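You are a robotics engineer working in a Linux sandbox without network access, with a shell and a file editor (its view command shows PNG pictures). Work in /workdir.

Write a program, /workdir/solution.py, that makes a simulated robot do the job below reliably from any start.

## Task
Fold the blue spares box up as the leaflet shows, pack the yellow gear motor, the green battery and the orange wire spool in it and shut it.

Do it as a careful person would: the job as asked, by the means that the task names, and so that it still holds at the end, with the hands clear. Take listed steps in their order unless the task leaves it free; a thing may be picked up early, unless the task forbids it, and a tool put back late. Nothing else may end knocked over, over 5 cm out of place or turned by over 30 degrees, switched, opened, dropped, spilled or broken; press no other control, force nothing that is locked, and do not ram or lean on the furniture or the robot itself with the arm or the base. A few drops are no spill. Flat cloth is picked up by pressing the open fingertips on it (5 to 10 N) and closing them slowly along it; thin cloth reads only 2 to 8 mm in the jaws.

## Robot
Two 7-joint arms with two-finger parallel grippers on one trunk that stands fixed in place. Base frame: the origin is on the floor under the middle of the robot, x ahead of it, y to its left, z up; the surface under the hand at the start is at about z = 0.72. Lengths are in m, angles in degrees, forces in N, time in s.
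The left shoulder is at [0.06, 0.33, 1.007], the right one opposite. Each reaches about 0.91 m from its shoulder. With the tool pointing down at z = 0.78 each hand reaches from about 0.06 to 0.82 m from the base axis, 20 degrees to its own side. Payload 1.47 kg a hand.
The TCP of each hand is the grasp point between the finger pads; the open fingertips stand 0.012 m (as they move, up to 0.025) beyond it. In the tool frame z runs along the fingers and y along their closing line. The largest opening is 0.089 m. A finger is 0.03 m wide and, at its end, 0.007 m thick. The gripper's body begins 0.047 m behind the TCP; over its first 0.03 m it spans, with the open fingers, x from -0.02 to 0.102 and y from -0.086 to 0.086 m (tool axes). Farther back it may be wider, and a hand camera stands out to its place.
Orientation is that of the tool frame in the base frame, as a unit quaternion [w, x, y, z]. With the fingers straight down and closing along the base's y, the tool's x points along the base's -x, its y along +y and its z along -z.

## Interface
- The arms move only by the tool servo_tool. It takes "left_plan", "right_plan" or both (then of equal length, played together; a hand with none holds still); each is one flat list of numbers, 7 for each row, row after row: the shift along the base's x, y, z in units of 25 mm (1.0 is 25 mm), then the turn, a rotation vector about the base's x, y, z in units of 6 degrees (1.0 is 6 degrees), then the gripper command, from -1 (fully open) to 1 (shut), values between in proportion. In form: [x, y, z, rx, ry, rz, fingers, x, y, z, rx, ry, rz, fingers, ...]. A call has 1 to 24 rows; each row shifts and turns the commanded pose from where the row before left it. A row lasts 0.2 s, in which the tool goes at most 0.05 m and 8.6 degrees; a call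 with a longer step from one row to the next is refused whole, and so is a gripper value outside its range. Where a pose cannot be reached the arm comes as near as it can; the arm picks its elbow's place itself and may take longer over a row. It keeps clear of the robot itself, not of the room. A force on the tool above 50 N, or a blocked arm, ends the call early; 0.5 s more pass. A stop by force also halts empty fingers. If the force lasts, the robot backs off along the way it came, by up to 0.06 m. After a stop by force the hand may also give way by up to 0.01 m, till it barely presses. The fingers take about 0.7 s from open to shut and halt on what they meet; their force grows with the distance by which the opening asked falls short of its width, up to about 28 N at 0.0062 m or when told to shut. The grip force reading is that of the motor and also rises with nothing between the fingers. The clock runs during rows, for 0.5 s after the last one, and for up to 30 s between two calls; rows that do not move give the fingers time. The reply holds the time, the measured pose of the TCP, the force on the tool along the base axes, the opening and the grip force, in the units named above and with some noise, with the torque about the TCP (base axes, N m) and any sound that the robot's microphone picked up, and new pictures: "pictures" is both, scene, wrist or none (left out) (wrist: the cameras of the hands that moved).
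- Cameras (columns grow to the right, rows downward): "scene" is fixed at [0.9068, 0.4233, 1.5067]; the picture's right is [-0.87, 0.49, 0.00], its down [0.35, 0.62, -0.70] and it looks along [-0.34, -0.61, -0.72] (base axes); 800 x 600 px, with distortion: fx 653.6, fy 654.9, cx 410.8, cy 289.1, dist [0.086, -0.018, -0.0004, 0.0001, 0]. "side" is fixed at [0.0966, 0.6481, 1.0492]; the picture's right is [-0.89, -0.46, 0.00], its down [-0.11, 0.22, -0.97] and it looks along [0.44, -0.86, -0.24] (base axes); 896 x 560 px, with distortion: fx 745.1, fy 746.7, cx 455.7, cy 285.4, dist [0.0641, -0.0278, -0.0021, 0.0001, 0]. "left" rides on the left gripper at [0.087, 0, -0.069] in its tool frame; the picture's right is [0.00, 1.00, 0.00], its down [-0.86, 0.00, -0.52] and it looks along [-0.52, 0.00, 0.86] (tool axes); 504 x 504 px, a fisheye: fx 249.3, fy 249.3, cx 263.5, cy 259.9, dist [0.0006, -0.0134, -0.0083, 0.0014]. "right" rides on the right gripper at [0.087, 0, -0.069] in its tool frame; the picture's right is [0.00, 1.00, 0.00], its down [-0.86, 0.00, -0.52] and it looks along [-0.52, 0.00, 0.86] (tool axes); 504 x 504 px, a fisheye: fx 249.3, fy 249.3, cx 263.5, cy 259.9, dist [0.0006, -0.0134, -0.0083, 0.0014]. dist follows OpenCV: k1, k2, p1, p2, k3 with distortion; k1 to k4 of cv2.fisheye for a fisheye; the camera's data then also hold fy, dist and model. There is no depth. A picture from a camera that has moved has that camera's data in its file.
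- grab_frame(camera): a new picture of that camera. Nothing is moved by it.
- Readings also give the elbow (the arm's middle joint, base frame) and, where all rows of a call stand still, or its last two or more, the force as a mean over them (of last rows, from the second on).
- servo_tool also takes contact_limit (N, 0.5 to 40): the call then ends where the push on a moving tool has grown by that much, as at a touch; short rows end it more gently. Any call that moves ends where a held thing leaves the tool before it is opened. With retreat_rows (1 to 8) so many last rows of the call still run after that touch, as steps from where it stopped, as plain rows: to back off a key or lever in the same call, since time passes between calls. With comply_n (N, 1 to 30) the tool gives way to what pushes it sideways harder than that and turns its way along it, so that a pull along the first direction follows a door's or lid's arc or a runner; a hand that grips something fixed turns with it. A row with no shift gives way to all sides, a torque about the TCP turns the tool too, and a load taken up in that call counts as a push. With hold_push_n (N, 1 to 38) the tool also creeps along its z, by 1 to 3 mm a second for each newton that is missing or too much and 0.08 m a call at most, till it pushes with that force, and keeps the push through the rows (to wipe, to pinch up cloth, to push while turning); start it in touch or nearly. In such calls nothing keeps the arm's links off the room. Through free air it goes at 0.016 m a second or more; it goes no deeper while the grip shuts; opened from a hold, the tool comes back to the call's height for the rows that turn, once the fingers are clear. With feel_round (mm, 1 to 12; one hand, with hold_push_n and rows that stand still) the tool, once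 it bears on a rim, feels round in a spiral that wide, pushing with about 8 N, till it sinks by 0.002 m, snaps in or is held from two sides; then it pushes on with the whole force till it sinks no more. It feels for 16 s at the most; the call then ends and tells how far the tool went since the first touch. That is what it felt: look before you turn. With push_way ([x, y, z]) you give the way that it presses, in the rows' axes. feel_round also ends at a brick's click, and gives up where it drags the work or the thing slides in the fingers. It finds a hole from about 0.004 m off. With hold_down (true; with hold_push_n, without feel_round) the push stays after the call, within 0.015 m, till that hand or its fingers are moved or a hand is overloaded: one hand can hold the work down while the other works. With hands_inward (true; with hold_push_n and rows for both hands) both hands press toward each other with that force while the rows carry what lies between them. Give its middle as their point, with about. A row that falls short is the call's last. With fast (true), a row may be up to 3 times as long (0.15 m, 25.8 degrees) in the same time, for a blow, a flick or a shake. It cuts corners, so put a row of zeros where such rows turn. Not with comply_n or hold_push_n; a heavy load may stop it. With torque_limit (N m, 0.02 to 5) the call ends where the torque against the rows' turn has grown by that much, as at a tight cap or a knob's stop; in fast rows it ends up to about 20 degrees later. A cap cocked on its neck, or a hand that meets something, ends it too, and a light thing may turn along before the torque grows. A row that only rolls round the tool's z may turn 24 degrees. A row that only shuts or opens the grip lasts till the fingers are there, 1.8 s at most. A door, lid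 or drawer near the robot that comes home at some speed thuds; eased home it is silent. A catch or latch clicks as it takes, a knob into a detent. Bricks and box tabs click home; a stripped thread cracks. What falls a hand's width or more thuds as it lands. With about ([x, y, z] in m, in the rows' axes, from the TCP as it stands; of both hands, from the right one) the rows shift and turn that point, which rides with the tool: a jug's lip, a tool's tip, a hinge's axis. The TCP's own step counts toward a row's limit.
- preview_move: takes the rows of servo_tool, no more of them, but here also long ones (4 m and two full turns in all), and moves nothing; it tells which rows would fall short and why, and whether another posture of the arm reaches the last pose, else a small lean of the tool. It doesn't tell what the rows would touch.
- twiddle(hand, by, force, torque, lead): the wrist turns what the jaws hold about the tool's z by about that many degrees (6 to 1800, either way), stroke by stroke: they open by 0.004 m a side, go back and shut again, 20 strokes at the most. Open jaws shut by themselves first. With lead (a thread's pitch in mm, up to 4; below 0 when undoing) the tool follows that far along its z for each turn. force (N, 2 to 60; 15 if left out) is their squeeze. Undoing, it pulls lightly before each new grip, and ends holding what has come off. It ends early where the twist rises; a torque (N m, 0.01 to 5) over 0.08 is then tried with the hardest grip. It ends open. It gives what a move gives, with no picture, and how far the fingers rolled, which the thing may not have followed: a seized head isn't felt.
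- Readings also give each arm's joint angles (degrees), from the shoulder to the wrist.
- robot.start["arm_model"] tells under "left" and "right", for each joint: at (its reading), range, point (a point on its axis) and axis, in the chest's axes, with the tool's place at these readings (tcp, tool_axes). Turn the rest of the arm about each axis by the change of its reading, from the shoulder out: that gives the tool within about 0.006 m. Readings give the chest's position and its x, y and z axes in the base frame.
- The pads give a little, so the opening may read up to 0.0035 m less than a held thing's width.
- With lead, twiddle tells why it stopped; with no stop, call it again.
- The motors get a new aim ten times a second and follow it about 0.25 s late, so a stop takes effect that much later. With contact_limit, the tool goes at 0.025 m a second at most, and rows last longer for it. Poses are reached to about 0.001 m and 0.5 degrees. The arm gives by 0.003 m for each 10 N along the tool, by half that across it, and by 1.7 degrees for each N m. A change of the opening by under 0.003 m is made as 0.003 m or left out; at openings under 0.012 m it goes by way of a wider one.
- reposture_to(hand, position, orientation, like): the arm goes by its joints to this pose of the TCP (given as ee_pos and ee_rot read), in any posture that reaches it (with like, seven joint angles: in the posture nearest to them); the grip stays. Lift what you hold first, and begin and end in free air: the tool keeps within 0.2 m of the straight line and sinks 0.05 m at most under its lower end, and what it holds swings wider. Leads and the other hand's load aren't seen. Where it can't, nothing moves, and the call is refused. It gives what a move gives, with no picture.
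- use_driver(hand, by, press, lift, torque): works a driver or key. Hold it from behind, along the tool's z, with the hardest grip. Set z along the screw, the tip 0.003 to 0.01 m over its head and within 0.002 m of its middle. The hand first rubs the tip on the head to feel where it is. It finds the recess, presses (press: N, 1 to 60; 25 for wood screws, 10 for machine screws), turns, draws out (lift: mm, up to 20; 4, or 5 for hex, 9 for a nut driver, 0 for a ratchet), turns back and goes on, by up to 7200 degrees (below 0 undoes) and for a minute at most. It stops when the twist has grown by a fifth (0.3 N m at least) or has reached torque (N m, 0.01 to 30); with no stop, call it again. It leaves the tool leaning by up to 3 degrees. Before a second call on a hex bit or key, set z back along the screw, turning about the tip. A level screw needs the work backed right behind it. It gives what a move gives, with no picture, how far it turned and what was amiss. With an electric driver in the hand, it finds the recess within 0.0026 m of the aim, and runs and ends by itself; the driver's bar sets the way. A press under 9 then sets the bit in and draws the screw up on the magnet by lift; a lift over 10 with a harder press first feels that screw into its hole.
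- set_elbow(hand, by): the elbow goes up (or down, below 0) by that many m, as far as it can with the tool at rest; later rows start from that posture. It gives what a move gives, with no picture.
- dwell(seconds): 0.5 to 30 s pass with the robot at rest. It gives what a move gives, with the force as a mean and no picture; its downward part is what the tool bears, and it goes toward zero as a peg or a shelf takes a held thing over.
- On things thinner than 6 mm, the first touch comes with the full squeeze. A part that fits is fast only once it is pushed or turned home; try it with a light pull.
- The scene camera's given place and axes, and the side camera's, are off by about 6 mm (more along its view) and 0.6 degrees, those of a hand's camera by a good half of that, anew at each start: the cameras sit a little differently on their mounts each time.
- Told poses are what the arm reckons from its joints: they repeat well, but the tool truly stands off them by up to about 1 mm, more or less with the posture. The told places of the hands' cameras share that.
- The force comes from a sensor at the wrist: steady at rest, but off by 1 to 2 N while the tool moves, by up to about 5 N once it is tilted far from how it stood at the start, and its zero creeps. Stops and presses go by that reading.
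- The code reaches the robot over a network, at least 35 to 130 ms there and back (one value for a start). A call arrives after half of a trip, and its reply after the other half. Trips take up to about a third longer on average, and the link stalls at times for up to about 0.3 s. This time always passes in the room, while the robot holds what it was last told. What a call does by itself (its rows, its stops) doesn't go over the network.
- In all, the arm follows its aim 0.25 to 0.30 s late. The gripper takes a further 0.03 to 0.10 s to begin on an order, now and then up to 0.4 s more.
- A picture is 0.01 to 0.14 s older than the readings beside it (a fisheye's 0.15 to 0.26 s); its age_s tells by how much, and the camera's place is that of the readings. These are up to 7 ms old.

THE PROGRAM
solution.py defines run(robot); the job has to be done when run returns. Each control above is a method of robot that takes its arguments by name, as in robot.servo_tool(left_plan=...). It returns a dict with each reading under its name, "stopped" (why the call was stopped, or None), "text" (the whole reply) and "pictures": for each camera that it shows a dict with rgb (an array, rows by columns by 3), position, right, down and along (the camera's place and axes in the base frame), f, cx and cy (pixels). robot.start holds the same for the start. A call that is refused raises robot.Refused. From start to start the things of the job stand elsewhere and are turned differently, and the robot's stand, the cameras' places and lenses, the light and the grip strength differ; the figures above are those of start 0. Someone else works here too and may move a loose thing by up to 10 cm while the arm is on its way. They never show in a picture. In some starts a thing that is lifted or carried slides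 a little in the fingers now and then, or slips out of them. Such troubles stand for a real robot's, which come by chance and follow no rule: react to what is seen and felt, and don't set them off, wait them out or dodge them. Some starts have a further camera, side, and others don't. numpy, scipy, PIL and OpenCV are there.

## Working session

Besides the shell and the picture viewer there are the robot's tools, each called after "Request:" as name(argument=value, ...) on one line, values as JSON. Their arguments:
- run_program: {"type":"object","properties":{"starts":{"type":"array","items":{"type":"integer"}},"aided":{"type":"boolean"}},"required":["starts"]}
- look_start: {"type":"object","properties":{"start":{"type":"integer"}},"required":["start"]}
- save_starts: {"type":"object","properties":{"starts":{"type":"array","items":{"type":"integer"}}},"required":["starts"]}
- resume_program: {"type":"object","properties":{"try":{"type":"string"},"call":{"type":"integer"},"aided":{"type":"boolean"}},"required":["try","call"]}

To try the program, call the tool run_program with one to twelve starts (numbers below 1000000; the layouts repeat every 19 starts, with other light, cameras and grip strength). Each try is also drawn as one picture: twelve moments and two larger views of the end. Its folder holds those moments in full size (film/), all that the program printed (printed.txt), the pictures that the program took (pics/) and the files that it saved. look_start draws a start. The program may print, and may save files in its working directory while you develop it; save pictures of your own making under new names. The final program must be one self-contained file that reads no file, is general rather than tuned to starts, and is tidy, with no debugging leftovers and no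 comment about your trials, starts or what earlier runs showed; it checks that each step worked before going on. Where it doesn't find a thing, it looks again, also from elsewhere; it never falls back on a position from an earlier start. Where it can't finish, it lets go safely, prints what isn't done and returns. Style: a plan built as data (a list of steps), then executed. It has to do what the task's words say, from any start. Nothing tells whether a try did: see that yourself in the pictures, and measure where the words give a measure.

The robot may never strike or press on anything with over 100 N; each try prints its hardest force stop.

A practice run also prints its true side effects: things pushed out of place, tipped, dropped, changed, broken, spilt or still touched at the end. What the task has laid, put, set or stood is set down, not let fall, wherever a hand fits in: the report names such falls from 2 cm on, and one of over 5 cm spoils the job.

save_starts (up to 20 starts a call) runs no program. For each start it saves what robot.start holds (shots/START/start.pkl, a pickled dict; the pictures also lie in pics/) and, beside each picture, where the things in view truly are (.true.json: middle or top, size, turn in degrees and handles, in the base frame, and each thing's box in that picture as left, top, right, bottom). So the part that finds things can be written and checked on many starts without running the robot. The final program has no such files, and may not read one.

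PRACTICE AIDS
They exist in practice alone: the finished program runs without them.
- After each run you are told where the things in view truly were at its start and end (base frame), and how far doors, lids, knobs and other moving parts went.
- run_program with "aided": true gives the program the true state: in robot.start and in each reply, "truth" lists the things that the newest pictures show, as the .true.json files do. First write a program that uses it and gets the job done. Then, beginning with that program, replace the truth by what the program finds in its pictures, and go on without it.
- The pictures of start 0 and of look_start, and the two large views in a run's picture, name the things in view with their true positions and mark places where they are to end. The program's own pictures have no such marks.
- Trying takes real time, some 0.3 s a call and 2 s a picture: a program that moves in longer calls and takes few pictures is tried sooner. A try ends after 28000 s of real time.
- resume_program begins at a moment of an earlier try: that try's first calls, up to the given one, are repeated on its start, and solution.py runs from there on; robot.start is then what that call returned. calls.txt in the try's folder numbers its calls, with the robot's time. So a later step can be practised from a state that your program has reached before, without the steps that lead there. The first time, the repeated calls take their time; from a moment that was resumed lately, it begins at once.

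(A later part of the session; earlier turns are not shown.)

```bash
cd /workdir && cat src/d_arms.py && cat dev/vlib.py && cat dev/t6.py
```

```text
# ---------------------------------------------------------------- the arms

SHOULDER = {'left': np.array([60.0, 330, 1007]), 'right': np.array([60.0, -330, 1007])}
OTHER = {'left': 'right', 'right': 'left'}
TIP = 24.3
WIDE = 88.8
UPPER_ARM, FOREARM, WRIST_OFFSET, HAND_LENGTH = 297.7, 351.2, 76.0, 247.0 + TIP

# Balls (x, y, z, radius) that cover a shut hand, in its own frame.
HAND_BALLS = np.array([
    (0, 0, -16, 16), (0, 0, -48, 26), (0, 27, -74, 26), (0, -27, -74, 26), (0, 18, -108, 36),
    (0, -18, -108, 36), (-45, 0, -115, 22), (-45, 0, -140, 22), (94, 0, -105, 32), (65, 0, -140, 28),
    (0, 0, -145, 50), (0, 0, -190, 48), (0, 0, -235, 48), (0, 0, -275, 50)], float)
ARM_RADII = np.r_[HAND_BALLS[:, 3], 55, 50, 50, 50, 50, 55, 62, 62]


def posture(side, poses):
    """Elbow-up postures for a stack of poses: joint angles, reach to spare and the covering balls' centres."""
    along, camera = poses[..., :3, 2], poses[..., :3, 0]
    flange = poses[..., :3, 3] - HAND_LENGTH * along - SHOULDER[side]
    forearm = unit(flange)
    for _ in range(4):
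        outward = unit(forearm - dot(forearm, along)[..., None] * along)
        wrist = flange - WRIST_OFFSET * outward
        ahead, span = unit(wrist * (1, 1, 0)), norm(wrist)
        slope = bearing(wrist[..., 2], dot(wrist, ahead))
        upper, lower = (slope + sign * np.degrees(np.arccos(np.clip((a * a + span ** 2 - b * b) / (2 * a * span), -1, 1)))
                        for sign, a, b in ((-1, UPPER_ARM, FOREARM), (1, FOREARM, UPPER_ARM)))
        pitch = lower + 12.75
        forearm = sin(pitch)[..., None] * ahead + cos(pitch)[..., None] * Z
    elbow = UPPER_ARM * (sin(upper)[..., None] * ahead + cos(upper)[..., None] * Z)
    level, bend = np.cross(Z, ahead), unit(np.cross(forearm, along))
    sign = 1 if side == 'right' else -1
    joints = np.stack([
        sign * bearing(ahead[..., 0], ahead[..., 1]), upper - 10.16, 0 * span, pitch - upper + 10.16,
        sign * bearing(dot(level, bend), dot(np.cross(level, bend), forearm)),
        np.degrees(np.arccos(np.clip(dot(forearm, along), -1, 1))),
        sign * bearing(dot(outward, camera), dot(np.cross(outward, camera), along))], -1)
    links = [wrist - back * forearm for back in (0, 60, 120, 180, 240, 300)] + [elbow, 0.7 * elbow]
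    balls = np.concatenate([carry(poses, HAND_BALLS[:, :3]), np.stack(links, -2) + SHOULDER[side]], -2)
    return joints, UPPER_ARM + FOREARM - span, balls


class Hand:
    """One arm. Its poses and forces are given in `frame`; `roll` tells how the hand is turned over."""

    def __init__(self, rig, side):
        self.rig, self.side = rig, side
        self.frame = self.roll = SAME
        self.zero = np.zeros(3)
        self.gap = self.opening()
        self.aim = self.measured()

    def use(self, frame=SAME, flipped=False):
        self.frame, self.roll = frame, roll_for(frame, flipped)

    def reading(self, name):
        return np.array(self.rig.reply[f'{self.side}_{name}'], float)

    def opening(self):
        return 1000 * float(self.reading('finger_gap'))

    def measured(self):
        pose = shift(*1000 * self.reading('ee_pos'))
        pose[:3, :3] = Rotation.from_quat(np.roll(self.reading('ee_rot'), -1)).as_matrix()
        return pose @ shift(z=TIP)

    def local(self, pose):
        return inv(self.frame) @ pose @ self.roll

    def point(self, corner=0):
        """Where the fingertips' point at `corner` along the tool's x is."""
        return (self.local(self.measured()) @ shift(corner))[:3, 3]

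    def push(self):
        name = 'mean force' if f'{self.side}_mean force' in self.rig.reply else 'ft_force'
        return self.reading(name)

    def tare(self):
        self.zero = self.push()

    def force(self):
        return (self.push() - self.zero) @ self.frame[:3, :3]

    def move(self, *poses, step=40, rest=0, gap=None, **options):
        """Go through the poses in straight lines. Tells whether a touch ended the way early."""
        self.gap = self.gap if gap is None else gap
        grip = 1 - 2 * self.gap / WIDE
        rows, aims, last = [], [], self.aim @ shift(z=-TIP)
        for pose in poses:
            goal = self.frame @ pose @ self.roll @ shift(z=-TIP)
            way = goal[:3, 3] - last[:3, 3]
            spin = Rotation.from_matrix(goal[:3, :3] @ last[:3, :3].T).as_rotvec(degrees=True)
            count = int(max(norm(way) / step, norm(spin) / 8) + 0.999) or 1
            for _ in range(count):
                last = shift(*way / count) @ turn(spin, 1 / count, last[:3, 3]) @ last
                rows.append([*way / count / 25, *spin / count / 6, grip])
                aims.append(last)
        rows += [[0] * 6 + [grip]] * rest
        aims += [last] * rest
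        for first in range(0, len(rows), 24):
            plan = [float(value) for row in rows[first:first + 24] for value in row]
            stopped = self.rig.call('servo_tool', **{self.side + '_plan': plan}, **options)['stopped']
            self.aim = self.measured() if stopped else aims[first:first + 24][-1] @ shift(z=TIP)
            if stopped and 'contact_limit' in options:
                return True
            if stopped:
                raise Setback(f'the {self.side} arm was stopped: {stopped}')
        return False

    def nudge(self, x=0, y=0, z=0, **options):
        return self.move(shift(x, y, z) @ self.local(self.aim), **options)

    def fly(self, pose):
        """Go through free air to a pose, in the elbow-up posture."""
        goal = self.frame @ pose @ self.roll
        like = posture(self.side, goal)[0]
        centre = goal @ shift(z=-TIP)
        stopped = self.rig.call('reposture_to', hand=self.side, position=(centre[:3, 3] / 1000).tolist(), like=like.tolist(),
                                orientation=np.roll(Rotation.from_matrix(goal[:3, :3]).as_quat(), 1).tolist())['stopped']
        self.aim = self.measured()
        if stopped:
            raise Setback(f'the {self.side} arm was stopped: {stopped}')


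def roll_for(frame, flipped):
    """The hand is the same turned by half a turn or mirrored, but for the side that its camera is on."""
    return (MIRROR_Y if np.linalg.det(frame) < 0 else SAME) @ (HALF_TURN if flipped else SAME)


class Rig:
    """The robot, with its last reply and its two hands."""

    def __init__(self, robot):
        self.robot, self.reply = robot, robot.start
        self.clicks = 0
        self.hands = {side: Hand(self, side) for side in SHOULDER}

    def call(self, control, **arguments):
        try:
            self.reply = getattr(self.robot, control)(**arguments)
        except self.robot.Refused as reason:
            raise Setback(f'{control} was refused: {reason}') from None
        self.clicks += sum(line.count('click') for line in re.findall('heard:.*', self.reply['text']))
        return self.reply

    def wait(self, seconds):
        self.call('dwell', seconds=seconds)
import glob,json,pickle,os,time
from PIL import Image
src=''.join(open('/workdir/src/'+f).read() for f in sorted(os.listdir('/workdir/src')) if f.endswith('.py'))
exec(compile(src,'all.py','exec'))
np.set_printoptions(suppress=True,linewidth=200,precision=2)
def loadpic(path):
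    p=json.load(open(path.replace('.png','.json'))); p['rgb']=np.array(Image.open(path).convert('RGB')); return p
def load(s):
    d=pickle.load(open(f'/workdir/shots/{s}/start.pkl','rb')); T={}
    for f in glob.glob(f'/workdir/shots/{s}/pics/*.true.json'):
        for t in json.load(open(f))['things']: T[t['name']]=t
    return d,T
def runviews(run,lo=0,hi=10**6,cams=None):
    cams=cams if cams is not None else {}
    V=[]
    for f in sorted(glob.glob(f'/workdir/runs/{run}/pics/*.png'),key=lambda f:int(os.path.basename(f).split('_')[0])):
        n,c=os.path.basename(f)[:-4].split('_')
        if lo<=int(n)<=hi and c!='side':
            v=View(cams.setdefault(c,Camera()),loadpic(f)); v.name=c; v.n=int(n); V.append(v)
    return V,cams
def xyyaw(p): return np.array([*p[:3,3],bearing(p[0,0],p[1,0])])
def draw(view,place,shape,scale=2,crop=True):
    im=cv2.resize(view.lens['rgb'],None,fx=scale,fy=scale,interpolation=cv2.INTER_CUBIC)
    w,f,sp,n=view.silhouette(place,shape); off,ag=view.edges(sp,n,2)
    for p,o,a in zip(sp,off,ag): cv2.circle(im,tuple(np.int32(np.rint((p+0.5)*scale-0.5))),1,(0,255,0) if np.isfinite(o) else (255,0,0) if a else (255,255,0),-1)
    if crop and len(sp):
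        c=(sp.min(0)+sp.max(0))/2*scale; r=(sp.max(0)-sp.min(0)).max()/2*scale+20
        im=cv2.warpAffine(im,np.float32([[250/r,0,250-c[0]*250/r],[0,250/r,250-c[1]*250/r]]),(500,500),flags=cv2.INTER_AREA)
    return im
def sheet(ims,path,n=4):
    ims=list(ims)
    while len(ims)%n: ims.append(ims[0]*0)
    cv2.imwrite(path,np.vstack([np.hstack(ims[i:i+n]) for i in range(0,len(ims),n)])[...,::-1])
MID={'front wall':(0,-82.1),'wall top':(0,-105.9),'inner wall':(0,-129),'back wall':(0,82),'lid':(0,159),'lid flap':(0,232.5)}
PIV={'front wall':(0,-61.5),'wall top':(0,-102.5),'inner wall':(0,-109.3),'back wall':(0,61.5),'lid':(0,102.6),'lid flap':(0,215.5)}
for sd,sg in (('left',-1),('right',1)):
    PIV.update({sd+' side':(81.5*sg,0),sd+' front ear':(102.6*sg,-58.3),sd+' back ear':(102.6*sg,58.3),sd+' lid wing':(77*sg,159.4)})
def truepose(s):
    T=load(s)[1]; A=[(0,0)]; B=[T['blue spares box']['centre'][:2]]
    for k,v in PIV.items():
        if 'blue spares box '+k in T: A.append(v); B.append(T['blue spares box '+k]['pivot'][:2])
    A=np.array(A,float); B=np.array(B)*1000; a=A-A.mean(0); b=B-B.mean(0)
    yaw=bearing((a*b).sum(),(a[:,0]*b[:,1]-a[:,1]*b[:,0]).sum()); R=turn(Z,yaw)
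    return shift(*(B.mean(0)-R[:2,:2]@A.mean(0)),720.0)@R
exec(open('/workdir/dev/vlib.py').read())
ims=[]
for run,s in (('045_start2',2),('045_start18',18),('045_start8',8),('045_start5',5)):
    V,cams=runviews(run,1,28); p=truepose(s); t=time.time()
    q,_=fit(V,p,{},cameras=list(cams.values()),reaches=(12,8,5,3,2,2)); print(run,'fit-true',xyyaw(inv(p)@q),time.time()-t); t=time.time()
    R=Room(V,q); print(R.edge,time.time()-t,[ (k[0],np.round(v[:2]-np.array(load(s)[1][k]['centre'][:2])*1000)) for k,v in R.parts.items()])
    f=lambda a:cv2.resize(np.uint8(np.clip(np.nan_to_num(a),0,255))[::-1,::-1],None,fx=2,fy=2,interpolation=cv2.INTER_NEAREST)
    ims+=[f(np.dstack([R.to_low*4,R.to_things*4,R.top*255])),f(np.dstack([(R.to_tall==0).sum(-1)*7,R.to_tall[...,0]*2,R.to_tall[...,15]*2]))]
sheet(ims,'/workdir/pics/t.png',2)
```

```bash
cd /workdir && cat dev/lib0.py dev/prim.py dev/prim2.py
```

```text
import numpy as np, cv2, math
from scipy.spatial.transform import Rotation as Rot
H=('left','right')
def quat2R(q): return Rot.from_quat([q[1],q[2],q[3],q[0]]).as_matrix()
def R2quat(R):
    q=Rot.from_matrix(R).as_quat(); return [float(q[3]),float(q[0]),float(q[1]),float(q[2])]
def rot(axis,deg):
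    a=np.asarray(axis,float); return Rot.from_rotvec(a/np.linalg.norm(a)*np.radians(deg)).as_matrix()
def frame(z,x):
    z=np.asarray(z,float); z=z/np.linalg.norm(z); x=np.asarray(x,float); x=x-z*(x@z); x/=np.linalg.norm(x)
    return np.stack([x,np.cross(z,x),z],1)
def tipz(gap):
    s=np.clip((gap/2+0.026-0.035)/0.055,-1,1); return 0.055*math.sqrt(1-s*s)-0.030
def gcmd(gap): return float(np.clip(1-2*gap/0.0888,-1,1))
class Bot:
    def __init__(s,robot):
        s.r=robot; s.truth={}; s.take(robot.start); s.cmd={h:s.pose(h) for h in H}; s.g={h:(1.0 if s.last[h+'_finger_gap']<0.004 else gcmd(s.last[h+'_finger_gap'])) for h in H}
    def take(s,o):
        if o is not getattr(s,'last',None) and o.get('text')!=getattr(s,'last',{}).get('text'):
            for l in o['text'].split('\n'):
                if 'heard' in l: print('   >>',l[:80],o['time_s'])
            if o.get('stopped') and 'as much as was asked' not in str(o['stopped']): print('   !!',str(o['stopped'])[:100],o['time_s'])
        s.last=o
        t=o.get('truth')
        if t:
            for x in (t['things'] if isinstance(t,dict) else t): s.truth[x['name'].replace('blue spares box ','')]=x
        return o
    def pose(s,h): return np.array(s.last[h+'_ee_pos']),quat2R(s.last[h+'_ee_rot'])
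    def tip(s,h):
        p,R=s.pose(h); return p+R[:,2]*tipz(s.last[h+'_finger_gap'])
    def F(s,h): return np.array(s.last[h+'_ft_force'])
    def path(s,step=0.03,turn=7.0,wait=0,**kw):
        """kw: left=[(p,R,g)...], right=[...] waypoints of the TCP; other keywords go to servo_tool"""
        W={h:kw.pop(h) for h in H if h in kw}; n=max(len(w) for w in W.values())
        rows={h:[] for h in W}; poses={h:[] for h in W}; cur={h:s.cmd[h] for h in W}; g=dict(s.g)
        for i in range(n):
            seg={}; m=1
            for h,w in W.items():
                p,R,gg=w[min(i,len(w)-1)]; p=cur[h][0] if p is None else np.asarray(p,float); R=cur[h][1] if R is None else R
                if gg is not None: g[h]=gg
                d=p-cur[h][0]; rv=Rot.from_matrix(R@cur[h][1].T).as_rotvec(); seg[h]=(d,rv,p,R)
                m=max(m,math.ceil(np.linalg.norm(d)/step-1e-6),math.ceil(np.degrees(np.linalg.norm(rv))/turn-1e-6))
            for h,(d,rv,p,R) in seg.items():
                for k in range(m):
                    rows[h].append([*(d/m/0.025),*(np.degrees(rv)/m/6),g[h]])
                    poses[h].append((cur[h][0]+d*(k+1)/m,Rot.from_rotvec(rv*(k+1)/m).as_matrix()@cur[h][1]))
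                cur[h]=(p,R)
        for h in W:
            rows[h]+=[[0]*6+[g[h]]]*wait; poses[h]+=[cur[h]]*wait
        N=len(next(iter(rows.values())))
        for a in range(0,N,24):
            k=dict(kw)
            if a+24<N: k.pop('pictures',None)
            o=s.take(s.r.servo_tool(**{h+'_plan':[float(v) for r in rows[h][a:a+24] for v in r] for h in W},**k))
            for h in W:
                j=min(a+24,N)-1; s.g[h]=rows[h][j][6]
                s.cmd[h]=s.pose(h) if (o['stopped'] or 'hold_push_n' in kw or 'comply_n' in kw) else poses[h][j]
            if o['stopped']: break
        return o
    def say(s,tag=''):
        o=s.last
        print(tag,'t=%.1f'%o['time_s'],*['%s tip%s F%s gap%.1f'%(h[0].upper(),np.round(s.tip(h)*1000,1),o[h+'_ft_force'],o[h+'_finger_gap']*1000) for h in H],'STOP:'+str(o['stopped']) if o['stopped'] else '')
    def snap(s,cam='scene'):
        return s.take({**s.last,**s.r.grab_frame(camera=cam)})
    def ang(s): return {k:v['now'] for k,v in s.truth.items() if 'now' in v and abs(v['now'])>0.5}
np.set_printoptions(suppress=True,linewidth=200)
class Box:
    def __init__(s,b,pose=None):
        s.b=b
        if pose is None:
            t=b.truth['blue spares box']; pose=(*t['centre'][:2],t['yaw'])
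        s.c=np.array([pose[0],pose[1],0.7202]); s.R=rot([0,0,1],pose[2])
    def P(s,*p): return s.c+s.R@(np.array(p,float)/1000)
    def inv(s,P): return (np.asarray(P)-s.c)@s.R*1000
    def O(s,cam,lean=(0,0),deg=0):
        """tool down, camera toward box direction cam (deg), top leaning toward box direction lean by deg"""
        R=frame([0,0,-1],[math.cos(math.radians(cam)),math.sin(math.radians(cam)),0])
        if deg: R=rot([-lean[1],lean[0],0],deg)@R
        return s.R@R
    def W(s,tip,R,gap=0.0,off=(0,0,0)):
        """waypoint putting the tool point (tip centre + off, mm) at the box point tip"""
        g=gap/1000
        return (s.P(*tip)-R@(np.array(off,float)/1000+[0,0,tipz(g)]),R,gcmd(g))
    def say(s,tag=''):
        o=s.b.last
        print(tag,*['%s%s F%s g%.0f'%(h[0].upper(),np.round(s.inv(s.b.tip(h)),1),np.round(np.array(o.get(h+'_mean force',o[h+'_ft_force']))@s.R,1),o[h+'_finger_gap']*1000) for h in H],'STOP:'+str(o['stopped'])[:70] if o['stopped'] else '',*[l for l in o['text'].split('\n') if 'sound' in l or 'heard' in l or 'short' in l])
    def look(s,tag='',cam='scene'):
        s.b.snap(cam); t=s.b.truth['blue spares box']
        print(tag,'ANG',s.b.ang(),np.round(s.inv(t['centre'])),t['yaw'],t['tilt'])
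SH={'left':np.array([.06,.33]),'right':np.array([.06,-.33])}
def split(R):
    z=R[:,2]; ax=np.cross([0,0,-1],z); n=np.linalg.norm(ax)
    tv=ax/n*math.atan2(n,-z[2]) if n>1e-9 else np.zeros(3)
    x=Rot.from_rotvec(-tv).apply(R[:,0]); return tv,math.degrees(math.atan2(x[1],x[0]))
def join(tv,az): return Rot.from_rotvec(tv).as_matrix()@frame([0,0,-1],[math.cos(math.radians(az)),math.sin(math.radians(az)),0])
def wrap(a): return (a+180)%360-180
def fly(b,**kw):
    W={}
    for h in H:
        if h not in kw: continue
        p1,R1,g=kw.pop(h); p0,R0=b.cmd[h]; t0,a0=split(R0); t1,a1=split(R1)
        pa=lambda p:math.degrees(math.atan2(p[1]-SH[h][1],p[0]-SH[h][0]))
        j7=b.last[h+'_joint angles'][6]*(1 if h=='left' else -1); r0=wrap(a0-pa(p0))
        if abs(r0)>120 and r0*j7<0: r0+=360*np.sign(j7)
        a1=a0+wrap(a1-pa(p1))-r0+pa(p1)-pa(p0)
        W[h]=(p0,p1,t0,t1,a0,a1,g)
    n=max(1,*[max(math.ceil(np.linalg.norm(w[1]-w[0])/0.035),math.ceil((abs(w[5]-w[4])+np.degrees(np.linalg.norm(w[3]-w[2])))/8)) for w in W.values()])
    return b.path(step=0.05,turn=8.5,**{h:[(p0+(p1-p0)*k/n,join(t0+(t1-t0)*k/n,a0+(a1-a0)*k/n),g) for k in range(1,n+1)] for h,(p0,p1,t0,t1,a0,a1,g) in W.items()},**kw)
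class Arm:
    def __init__(s,start,h):
        m=start['arm_model'][h]; s.h=h; s.q0=np.array(m['at']); s.lim=np.array(m['range'])
        A=np.array(start['chest axes']).T; c=np.array(start['chest position'])
        s.pts=np.array(m['point'])@A.T+c; s.ax=np.array(m['axis'])@A.T; s.ax/=np.linalg.norm(s.ax,axis=1)[:,None]
        s.p0=A@m['tcp']+c; s.R0=A@Rot.from_matrix(np.array(m['tool_axes']).T).as_matrix()
    def fk(s,q):
        R=np.eye(3); t=np.zeros(3); P=[]; A=[]
        for c,Q,a in zip(s.pts,Rot.from_rotvec(s.ax*np.radians(q-s.q0)[:,None]).as_matrix(),s.ax):
            P.append(R@c+t); A.append(R@a); t=t+R@(c-Q@c); R=R@Q
        return R@s.p0+t,R@s.R0,np.array(P),np.array(A)
    def seed(s,p,R):
        pa=math.degrees(math.atan2(p[1]-SH[s.h][1],p[0]-SH[s.h][0]))
        return np.array([pa*np.sign(s.ax[0][2]),20 if s.h=='left' else 20,0,100,0,60,-np.sign(s.ax[0][2])*wrap(split(R)[1]-pa)],float)
    def ik(s,p,R,q=None,pull=0.3):
        q=s.seed(p,R) if q is None else np.array(q,float)
        for it in range(80):
            pp,RR,P,A=s.fk(q); e=np.r_[p-pp,0.3*Rot.from_matrix(R@RR.T).as_rotvec()]
            J=np.r_[np.cross(A,pp-P).T,0.3*A.T]; Ji=J.T@np.linalg.inv(J@J.T+2e-4*np.eye(6))
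            g=np.zeros(7); g[2]=-math.radians(q[2])*pull*(it<60)
            d=np.degrees(Ji@e+(np.eye(7)-Ji@J)@g); d*=min(1,20/(abs(d).max()+1e-9))
            q=np.clip(q+d,s.lim[:,0]+3,s.lim[:,1]-3)
            if abs(d).max()<0.02: break
        return q,np.linalg.norm(e)
def goto(b,h,W):
    if not hasattr(b,'arm'): b.arm={k:Arm(b.r.start if 'arm_model' in b.r.start else MODEL,k) for k in H}
    p,R,g=W; q,e=b.arm[h].ik(p,R)
    if e>0.002: print('IK err',h,e,np.round(q))
    o=b.take(b.r.reposture_to(hand=h,position=[float(v) for v in p],orientation=R2quat(R),like=[float(v) for v in q])); b.cmd[h]=(p,R)
    if o['stopped'] or np.abs(q-o[h+'_joint angles']).max()>15: print('goto',h,o['stopped'],np.round(q),o[h+'_joint angles'])
    return o
MODEL={'arm_model': {'left': {'at': [5.89, 13.49, 17.26, 102.58, -4.4, 64.55, -155.39], 'range': [[-175.0, 175.0], [-116.0, 118.0], [-175.0, 175.0], [-3.0, 181.0], [-175.0, 175.0], [-95.0, 178.0], [-175.0, 175.0]], 'point': [[0.06, 0.33, 0.0], [0.06, 0.33, 0.0], [0.128, 0.323, 0.2849], [0.1749, 0.3025, 0.2732], [0.4888, 0.1653, 0.196], [0.4888, 0.1653, 0.196], [0.5579, 0.1337, 0.099]], 'axis': [[0.0, 0.0, -1.0], [0.1027, 0.9947, 0.0], [-0.2321, 0.024, -0.9724], [0.385, 0.9203, -0.0692], [-0.8212, 0.3759, 0.4293], [0.4162, 0.9093, 0.0], [-0.0004, 0.0001, 1.0]], 'slides': [False, False, False, False, False, False, False], 'tcp': [0.558, 0.1337, -0.0508], 'tool_axes': [[-1.0, -0.0003, -0.0004], [-0.0003, 1.0, -0.0001], [0.0004, -0.0001, -1.0]]}, 'right': {'at': [-59.78, -37.49, 46.32, 130.43, 26.65, 78.76, 154.35], 'range': [[-175.0, 175.0], [-116.0, 118.0], [-175.0, 175.0], [-3.0, 181.0], [-175.0, 175.0], [-95.0, 178.0], [-175.0, 175.0]], 'point': [[0.06, -0.33, 0.0], [0.06, -0.33, 0.0], [-0.0298, -0.1759, 0.2325], [0.0175, -0.1817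, 0.2546], [0.3476, -0.3015, 0.2558], [0.3476, -0.3015, 0.2558], [0.4162, -0.3344, 0.1589]], 'axis': [[0.0, 0.0, 1.0], [0.8641, 0.5033, 0.0], [-0.3063, 0.5259, 0.7935], [0.3079, 0.8435, -0.4401], [0.8843, -0.4244, -0.1946], [0.4326, 0.9016, -0.0002], [0.0003, -0.0004, -1.0]], 'slides': [False, False, False, False, False, False, False], 'tcp': [0.4162, -0.3345, 0.0091], 'tool_axes': [[-1.0, -0.0002, -0.0003], [-0.0002, 1.0, -0.0004], [0.0003, -0.0004, -1.0]]}}, 'chest axes': [[1.0, 0.0004, 0.0], [-0.0004, 1.0, 0.0], [0.0, 0.0, 1.0]], 'chest position': [-0.0001, 0.0, 1.0071]}
def cs(a): return math.cos(math.radians(a)),math.sin(math.radians(a))
OTHER={'left':'right','right':'left'}
class Job:
    def __init__(s,robot):
        s.r=robot; s.b=Bot(robot)
        if 'blue spares box' not in s.b.truth: s.b.snap()
        s.B=Box(s.b)
    def look(s,tag,cams=('scene',)):
        for c in cams[1:]: s.b.snap(c)
        s.B.look(tag,cams[0]); s.B=Box(s.b)
    def go(s,h,*W,**kw): return s.b.path(**{h:list(W)},**kw)
    def up(s,h,dz=0.10,**kw): return s.go(h,(s.b.cmd[h][0]+[0,0,dz],None,None),**kw)
    def park(s,h,dy=190):
        sg=1 if h=='left' else -1
        p,R=s.b.cmd[h]; z=s.B.c[2]+0.19
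        if p[2]<z: s.go(h,(np.r_[p[:2],z],None,None))
        q=s.B.P(0,sg*dy,190); s.go(h,(q,None,None))
    def turn(s,h,W):
        """free-air change of posture, high and on the hand's own side"""
        p,R,g=W; sg=1 if h=='left' else -1
        s.park(h); goto(s.b,h,(s.b.cmd[h][0],R,g))
    def over(s,h,W,z=90):
        p,R,g=W; s.go(h,(p+[0,0,z/1000],R,g))
    def hold(s,h,xy,R,gap=0,n=30,z0=3):
        B=s.B; low=max((R@np.array([x,y*(gap/2+4),0]))[2]*-1 for x in(-15,15) for y in(-1,1))
        W=lambda z:B.W((*xy,z+low),R,gap)
        s.over(h,W(z0),75); s.go(h,W(z0+5),wait=2); f0=s.b.F(h)
        s.go(h,W(z0-5),step=0.002,contact_limit=3)
        for k in (0.4,0.75,1,1):
            f=s.b.F(h)-f0; p=s.b.cmd[h][0]+np.r_[f[:2],0]/1600*(k>0.4); keep=p[:2].copy()
            s.go(h,(p,None,None),wait=3,hold_push_n=n*k,hold_down=True,push_way=[0,0,-1])
            s.b.cmd[h]=(np.r_[keep,s.b.cmd[h][0][2]],R)
    def Rlift(s,n): return s.B.O(math.degrees(math.atan2(n[1],n[0])),(-n[0],-n[1]),1.5)
    def lift(s,h,hinge,n,r,top,d,use=1):
        """raise the flat panel's edge by friction and let go"""
        B=s.B; hinge=np.array(hinge,float); n=np.array(n,float); R=s.Rlift(n)
        L=lambda u,z:B.W((*(hinge+n*u),z),R,0,(-15,0,0))
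        def at():
            p,Rm=s.b.pose(h); q=B.inv(p+Rm@[-0.015,0,tipz(0)]); return (q[:2]-hinge)@n,q[2]
        s.over(h,L(r+8,0),75); s.go(h,L(r+8,6),wait=2); f0=s.b.F(h)
        def F():
            f=(np.array(s.b.last[h+'_mean force'])-f0)@B.R; return np.array([f[:2]@n,f[2]])
        s.go(h,L(r+8,-3),step=0.002,contact_limit=4); z=at()[1]; c=np.array([r+3,z]); log=['z%.1f'%z]
        for i in range(12):
            s.go(h,L(*c),step=0.003,wait=2); f=F(); log.append('%.1f,%.1f:%.1f,%.1f'%(*at(),*f))
            if f[0]>d-1.5: break
            c+=[-min(3.5,(d-f[0])/1.5),np.clip((f[1]-1.0)/3.5,-0.7,1)]
        u0,z=at(); log.append('|'); a=0
        for i in range(20):
            ax=np.array(cs(a)); c=c+np.array([-ax[1],ax[0]])*3.0-ax*np.clip((d-f@ax)/2.0,-1,2)
            s.go(h,L(*c),step=0.002,wait=2); f=F(); u,w=at(); a=math.degrees(math.atan2(w-z,u-u0+r)); log.append('%.1f,%.1f:%.1f,%.1f'%(u,w,*f))
            if np.hypot(*f)<2: print(*log); raise RuntimeError('slipped')
            if a>top: break
        s.r.dwell(seconds=2)
        s.go(h,L(r+10,z+r*cs(top)[1]),step=0.01); s.go(h,L(r+10,4),step=0.01)
        s.go(h,L(r-25,4),step=0.002,contact_limit=2.5); e=at()[0]; print('regrip',round(e-r*cs(top*0.42)[0],1))
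        e-=r*cs(top*0.42)[0]+0.5
        return lambda u,z:L(u+e*use,z)
    def wall(s,L,h,r,a0,a1,rho=30):
        def W(a):
            c,n=cs(a)
            return L(r*c+1.5*n-3*c,max(4,1.5+r*n-(r-rho))) if a<=90 else L(rho*c+1.5*n,1.5+rho*n-1.5*c)
        k=max(2,int(abs(a1-a0)/6)+1)
        s.go(h,*[W(a) for a in np.linspace(a0,a1,k)],wait=1)
    def side(s,sx,top=143):
        B=s.B
        RH=B.O(90-sx*-45,(-sx,1),30)
        s.turn('left',(None,RH,1.0)); s.turn('right',(None,s.Rlift((sx,0)),1.0))
        s.hold('left',(-sx*28,12),RH)
        L=s.lift('right',(sx*81.5,0),(sx,0),39.7,36,13)
        pass
        s.wall(L,'right',39.7,12,top); s.r.dwell(seconds=6); B.say('over'); s.look('over')
        s.wall(L,'right',39.7,top,75); s.up('right',0.08); s.up('left',0.08); s.look('side')
    def ear(s,h,sx,sy,top=138,rho=30):
        B=s.B; R=B.O(90*sy); Rb=B.R.T@R
        V=np.array([(x,y,0) for x in(-15,15) for y in(-7,7)]+[(x,y,0) for x in(-8,8) for y in(-12,12)],float)@Rb.T
        def W(a,off=0,z=9):
            c,n=cs(a); u=np.array([-sx*n,sy*c,0]); m=np.array([sx*c,sy*n,0])
            dd=-V@m; w=np.exp((dd-dd.max())/3); t=(w@V)/w.sum()
            return B.W(np.array([sx*83,sy*58.5,z])+u*(rho-t@u)+m*(1.5+dd.max()+off),R)
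        s.over(h,W(-12,12),70); s.go(h,W(-12,12))
        s.go(h,*[W(a) for a in np.linspace(-12,top,20)],wait=1); s.r.dwell(seconds=5)
        s.go(h,*[W(a) for a in np.linspace(top,70,9)],W(70,4,80))
    def ears(s,sy):
        B=s.B; h='right' if sy<0 else 'left'; g=OTHER[h]
        RH=B.O(-90*sy,(0,-sy),25)
        s.turn(g,(None,RH,1.0)); s.turn(h,(None,B.O(90*sy),1.0))
        s.hold(g,(0,-sy*32),RH)
        for sx in (1,-1): s.ear(h,sx,sy)
        s.up(g,0.08); s.look('ears')
    def front(s):
        B=s.B; RH=B.O(90,(0,1),30)
        s.turn('left',(None,RH,1.0)); s.turn('right',(None,s.Rlift((0,-1)),1.0))
        s.hold('left',(0,35),RH)
        L=s.lift('right',(0,-61.5),(0,-1),85.7,22,9,0); s.look('set')
        s.wall(L,'right',85.7,8,88,rho=66); s.r.dwell(seconds=4); B.say('up'); s.look('up')
        s.wall(L,'right',85.7,88,45,rho=66); s.go('right',L(85,70)); s.look('rel')
    def roll(s):
        B=s.B; R=B.O(0); G=36; h='right'
        W=lambda u,z,g=G:B.W((0,-61.5-u-g/2,z),R,g)
        s.turn(h,(None,R,gcmd(G/1000)))
        s.over(h,W(82,70),50); s.go(h,W(82,70)); s.go(h,W(50,74),W(8.5,77),step=0.008)
        for a in (20,40,60,75,90):
            c,n=cs(a); s.go(h,W(8.5*c-29*n,45+32*c),step=0.004,wait=2); B.say(f'r{a}')
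            if a in(40,90): s.look('')
        for z in (38,30,22,18):
            s.go(h,W(-29,z),step=0.003,wait=2); B.say(f'z{z}')
        s.look('down',('scene','side'))
        for g in (30,24,18,14,10,6):
            s.go(h,W(2-g,17,g),step=0.003,wait=3); B.say(f'g{g}')
            if g in(18,6): s.look('')
        s.go(h,W(-17,17,25),wait=3); s.up(h,0.1); s.up('left',0.1); s.look('done',('scene','side','right'))
def lift2(s,h,hinge,n,r,top,d0,d1,looks=()):
    B=s.B; hinge=np.array(hinge,float); n=np.array(n,float); R=s.Rlift(n)
    L=lambda u,z:B.W((*(hinge+n*u),z),R,0,(-15,0,0))
    def at():
        p,Rm=s.b.pose(h); q=B.inv(p+Rm@[-0.015,0,tipz(0)]); return (q[:2]-hinge)@n,q[2]
    s.over(h,L(r+8,0),75); s.go(h,L(r+8,6),wait=2); f0=s.b.F(h)
    def F():
        f=(np.array(s.b.last[h+'_mean force'])-f0)@B.R; return np.array([f[:2]@n,f[2]])
    s.go(h,L(r+8,-3),step=0.002,contact_limit=4); z=at()[1]; c=np.array([r+3,z]); log=['z%.1f'%z]; d=d0
    for i in range(12):
        s.go(h,L(*c),step=0.003,wait=2); f=F(); log.append('%.1f,%.1f:%.1f,%.1f'%(*at(),*f))
        if f[0]>d-1.5: break
        c+=[-min(3.5,(d-f[0])/1.5),np.clip((f[1]-1.0)/3.5,-0.7,1)]
    u0,z=at(); log.append('|'); a=0; looks=list(looks)
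    for i in range(40):
        d=d0 if i<2 else d1
        ax=np.array(cs(a)); c=c+np.array([-ax[1],ax[0]])*(3.0 if i<2 else 6.0)-ax*np.clip((d-f@ax)/2.0,-1.5,2)
        s.go(h,L(*c),step=0.003,wait=2); f=F(); u,w=at(); a=math.degrees(math.atan2(w-z,u-u0+r)); log.append('%.0f,%.0f:%.1f,%.1f'%(u,w,*f))
        if np.hypot(*f)<1: print(*log); raise RuntimeError('slipped')
        if looks and a>looks[0]: s.look('a%.0f'%a); looks.pop(0)
        if a>top: break
    pass
    return L,c,at,F
def brief(s,tag,keys=('front wall','wall top','inner wall'),cam='scene'):
    s.b.snap(cam); print(tag,[s.b.truth[k]['now'] for k in keys if k in s.b.truth],np.round(s.B.inv(s.b.truth['blue spares box']['centre'])))
Job.look=lambda s,tag,cams=('scene',):[brief(s,tag,cam=c) for c in cams]
Job.look=lambda s,tag,cams=('scene',):[brief(s,tag,('front wall','wall top','inner wall','left side','right side','left front ear','right front ear'),cam=c) for c in cams]
def sayr(s,tag,h='right'):
    o=s.b.last; print(tag,np.round(s.B.inv(s.b.tip(h)),1),np.round(np.array(o.get(h+'_mean force',o[h+'_ft_force']))@s.B.R,1),'g%.1f'%(o[h+'_finger_gap']*1000),o[h+'_grasp_force'],'STOP:'+str(o['stopped'])[:70] if o['stopped'] else '',*[l for l in o['text'].split('\n') if 'sound' in l or 'heard' in l or 'short' in l or 'click' in l])
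K=('front wall','wall top','inner wall','left side','right side','left front ear','right front ear','left back ear','right back ear')
Job.look=lambda s,tag,cams=('scene',):[brief(s,tag,K,cam=c) for c in cams]
def relook(s,tag): s.look(tag); s.B=Box(s.b)
def side(s,sx,goal=147.5):
    B=s.B; h='right'
    RH=B.O(90-sx*-45,(-sx,1),30)
    s.turn('left',(None,RH,1.0)); s.turn('right',(None,s.Rlift((sx,0)),1.0))
    s.hold('left',(-sx*28,12),RH)
    L=s.lift('right',(sx*81.5,0),(sx,0),39.7,36,13)
    def ang():
        p,Rm=s.b.pose(h); q=B.inv(p+Rm@[-0.015,0,tipz(0)]); q0=B.inv(L(0,0)[0]+L(0,0)[1]@[-0.015,0,tipz(0)])
        u=sx*(q[0]-q0[0]); z=q[2]-1.5; return math.degrees(math.atan2(z,u)+math.asin(1.5/math.hypot(u,z)))
    top=150; s.wall(L,h,39.7,12,top)
    for i in range(4):
        a=ang()
        if a>goal-1: break
        t=top+min(8,(goal-a)*1.3); s.wall(L,h,39.7,top,t); top=t
    s.r.dwell(seconds=7); s.look('over %.1f %.1f'%(top,ang()))
    s.wall(L,h,39.7,top,78); s.up('right',0.08); s.up('left',0.08); relook(s,'side')
def ear(s,h,sx,sy,top=152,rho=30,a0=-32):
    B=s.B; R=B.O(90*sy,(sx,0),3); Rb=B.R.T@R
    V=np.array([(x,y,0) for x in(-15,15) for y in(-7,7)]+[(x,y,0) for x in(-8,8) for y in(-12,12)],float)@Rb.T
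    def W(a,off=0,z=9):
        c,n=cs(a); u=np.array([-sx*n,sy*c,0]); m=np.array([sx*c,sy*n,0])
        dd=-V@m; w=np.exp((dd-dd.max())/3); t=(w@V)/w.sum()
        return B.W(np.array([sx*82,sy*58.5,z])+u*(rho-t@u)+m*(1.5+dd.max()+off),R)
    s.over(h,W(a0,8),70); s.go(h,W(a0,8))
    s.go(h,*[W(a) for a in np.linspace(a0,top,23)],wait=1); s.r.dwell(seconds=6); s.look('  ear')
    s.go(h,*[W(a) for a in np.linspace(top,80,9)],W(80,4,80))
Job.ear=ear
def front(s):
    B=s.B; RH=B.O(90,(0,1),30)
    s.turn('left',(None,RH,1.0)); s.turn('right',(None,s.Rlift((0,-1)),1.0))
    s.hold('left',(0,35),RH)
    L,c,at,F=lift2(s,'right',(0,-61.5),(0,-1),85.7,58,9,4.5)
    s.go('right',*[L(u,z) for u,z in ((36,66),(28,58),(20,50),(12,42),(6,35),(3,32),(1,32))],step=0.005,wait=2)
    s.r.dwell(seconds=4); s.look('up')
    s.go('right',L(35,25),L(80,25),L(85,90)); s.look('rel')
def square(s,h,sx):
    B=s.B; R=B.O(90 if h=='left' else -90,(sx,0),15); W=lambda x,z:B.W((sx*(x+6),-20,z),R)
    s.over(h,W(100,33),40); s.go(h,W(100,33),W(82,33),step=0.006,wait=3); s.r.dwell(seconds=4); sayr(s,'sq',h); s.go(h,W(95,33),W(95,75))
K=('back wall','lid','left lid wing','right lid wing','lid flap')
def off(s,h,dz=0.08): s.up(h,dz); s.go(h,(None,None,None),wait=1); s.b.cmd[h]=(s.b.pose(h)[0],s.b.cmd[h][1])
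def flap(s,h,hinge,n,r,goal,d,xy,RH,rho=24):
    B=s.B; g=OTHER[h]; n=np.array(n,float)
    s.turn(g,(None,RH,1.0)); s.turn(h,(None,s.Rlift(n),1.0))
    s.hold(g,xy,RH,n=34); p0=s.b.tip(g)
    L=s.lift(h,hinge,n,r,40,d)
    def ang():
        p,Rm=s.b.pose(h); q=B.inv(p+Rm@[-0.015,0,tipz(0)]); q0=B.inv(L(0,0)[0]+L(0,0)[1]@[-0.015,0,tipz(0)])
        u=(q[:2]-q0[:2])@n; z=q[2]-1.5; return math.degrees(math.atan2(z,u)+math.asin(1.5/math.hypot(u,z)))
    top=goal+4; s.wall(L,h,r,14,top,rho)
    for i in range(4):
        a=ang()
        if a>goal-1: break
        t=top+min(8,(goal-a)*1.3); s.wall(L,h,r,top,t,rho); top=t
    s.r.dwell(seconds=7); sayr(s,'',h); s.look('over %.1f %.1f'%(top,ang()))
    s.wall(L,h,r,top,goal*0.5,rho); off(s,h); off(s,g); relook(s,'set')
def brief(s,tag,keys,cam='scene'):
    o=s.b.snap(cam); t=o['truth']; t=t['things'] if isinstance(t,dict) else t; fresh={x['name'].replace('blue spares box ','') for x in t}
    print(tag,' '.join('%s%s'%(s.b.truth[k]['now'],'' if k in fresh else '?') if k in s.b.truth else '-' for k in keys),np.round(s.B.inv(s.b.truth['blue spares box']['centre'])),*(['lidpivot',np.round(s.B.inv(s.b.truth['lid']['pivot']))] if 'lid' in keys and 'lid' in fresh else []))
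def pinchraise(s,h='left',sx=-1,top=60):
    B=s.B; R0=B.O(90,(0,1),45); G=24
    s.turn(h,(None,R0,gcmd(G/1000)))
    def W(a,g):
        Q=rot([1,0,0],a); p=np.array([0,61.5,1.5])+Q@(np.array([sx*75,158,17])-[0,61.5,1.5]); R=B.R@Q@B.R.T@R0
        return (B.W(p,R,3)[0],R,gcmd(g/1000))
    s.over(h,W(0,G),60); s.go(h,W(0,G),wait=1); s.go(h,W(0,0),wait=5)
    s.go(h,*[W(a,0) for a in range(5,top+1,5)]); s.r.dwell(seconds=6); s.go(h,*[W(a,0) for a in range(top-5,34,-5)],wait=2); s.look('')
    s.go(h,W(35,G),wait=4); s.go(h,(s.b.cmd[h][0]-s.b.cmd[h][1][:,2]*0.07,None,None)); s.up(h,0.05)
def shut(s,h='left',yr=-51.5,start=(170,30,123,33,25),back=82):
    B=s.B; g=OTHER[h]
    RH=B.O(-90,(0,-1),20); R=B.O(90,(0,1),40)
    s.turn(g,(None,RH,1.0)); s.turn(h,(None,R,1.0)); s.go(h,(None,None,1.0),wait=3)
    G=lambda y,z:B.W((0,y,z),RH,0,(-15,0,0))
    s.over(g,G(yr,55),50); s.go(g,G(yr,55),wait=2); s.go(g,G(yr,40),step=0.002,contact_limit=4); s.up(g,-0.003,wait=2); sayr(s,'hold')
    L=lambda u,z,R=R:B.W((0,61.5+u,z),R,0,(-15,0,0))
    s.over(h,L(*start[:2]),80); s.go(h,L(*start[:2]),L(*start[2:4]),step=0.01)
    s.go(h,*[L(r*cs(a)[0]+1.5*cs(a)[1],1.5+r*cs(a)[1]) for a,r in zip(range(start[4],91,5),np.linspace(127,112,20))],step=0.008)
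    for a in (15,30,45,55,60,65,70,73,76,79,82,85,88,90,92,94,96):
        c,n=cs(a); t=40-a*0.1; Ra=B.O(90,(0,1),t)
        low=max(0,30*(math.sin(math.radians(t))*n-math.cos(math.radians(t))*c))
        o=s.go(h,L(-70*n+(1.5+low)*c,43.5+70*c+(1.5+low)*n,Ra),step=0.004,wait=2)
        if a in(60,70,76,82,85,88,92,96): sayr(s,a,h); s.look('')
        if a==back: s.go(g,(s.b.cmd[g][0]+B.R@[0,-0.004,0],None,None),wait=1)
        if s.b.F(h)[2]>20: break
    s.b.take(s.r.dwell(seconds=2))
    s.up(h,0.02); s.look('rel'); s.up(h,0.12); s.look('rel'); off(s,g); s.b.take(s.r.dwell(seconds=5)); s.look('',('scene','side'))
def shut2(s,h='left',start=(170,30,123,33,25),S=62):
    B=s.B; g=OTHER[h]
    RH=B.O(-90,(0,-1),30); R=B.O(90,(0,1),35)
    s.turn(g,(None,RH,1.0)); s.turn(h,(None,R,1.0)); s.go(h,(None,None,1.0),wait=3)
    G=lambda y,z,R=RH:B.W((0,y,z),R,0,(-15,0,0))
    s.over(g,G(-58,55),50); s.go(g,G(-58,55),wait=2); s.go(g,G(-58,40),step=0.002,contact_limit=4); s.up(g,-0.003,wait=2); sayr(s,'hold')
    L=lambda u,z,R=R:B.W((0,61.5+u,z),R,0,(-15,0,0))
    s.over(h,L(*start[:2]),80); s.go(h,L(*start[:2]),L(*start[2:4]),step=0.01)
    s.go(h,*[L(r*cs(a)[0]+1.5*cs(a)[1],1.5+r*cs(a)[1]) for a,r in zip(np.linspace(start[4],90,12),np.linspace(125,42+S,12))],step=0.008)
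    def W(a):
        c,n=cs(a); t=35-a*0.2; Ra=B.O(90,(0,1),t)
        low=max(0,30*(math.sin(math.radians(t))*n-math.cos(math.radians(t))*c))
        e=S if low==0 else S+30*(math.sin(math.radians(t))*c+math.cos(math.radians(t))*n)
        return L(-e*n+(1.5+low)*c,42.5+e*c+(1.5+low)*n,Ra) if False else L(-S*n+(1.5+low)*c,42.5+S*c+(1.5+low)*n,Ra)
    s.go(h,*[W(a) for a in range(4,69,8)],step=0.004,wait=2); sayr(s,'68',h); s.look('')
    RV=B.O(-90,(0,-1),6)
    s.go(g,G(-66,52),G(-80,58,RV),wait=1); s.look('free')
    for y,z in ((-71,58),(-65,51),(-58,47),(-51,46.5)):
        s.go(g,G(y,z,RV),step=0.003,wait=2); sayr(s,y,g); s.look('')
    for a in (74,80,86,90,94,98,102,106):
        o=s.go(h,W(a),step=0.004,wait=2); sayr(s,a,h); s.look('')
        if a==80: s.go(g,G(-62,47,RV),wait=1)
        if s.b.F(h)[2]>18: break
    s.b.take(s.r.dwell(seconds=6))
    s.up(h,0.03); s.look('rel'); s.up(h,0.12); s.look('rel'); off(s,g); s.b.take(s.r.dwell(seconds=20)); s.look('',('scene','side'))
```

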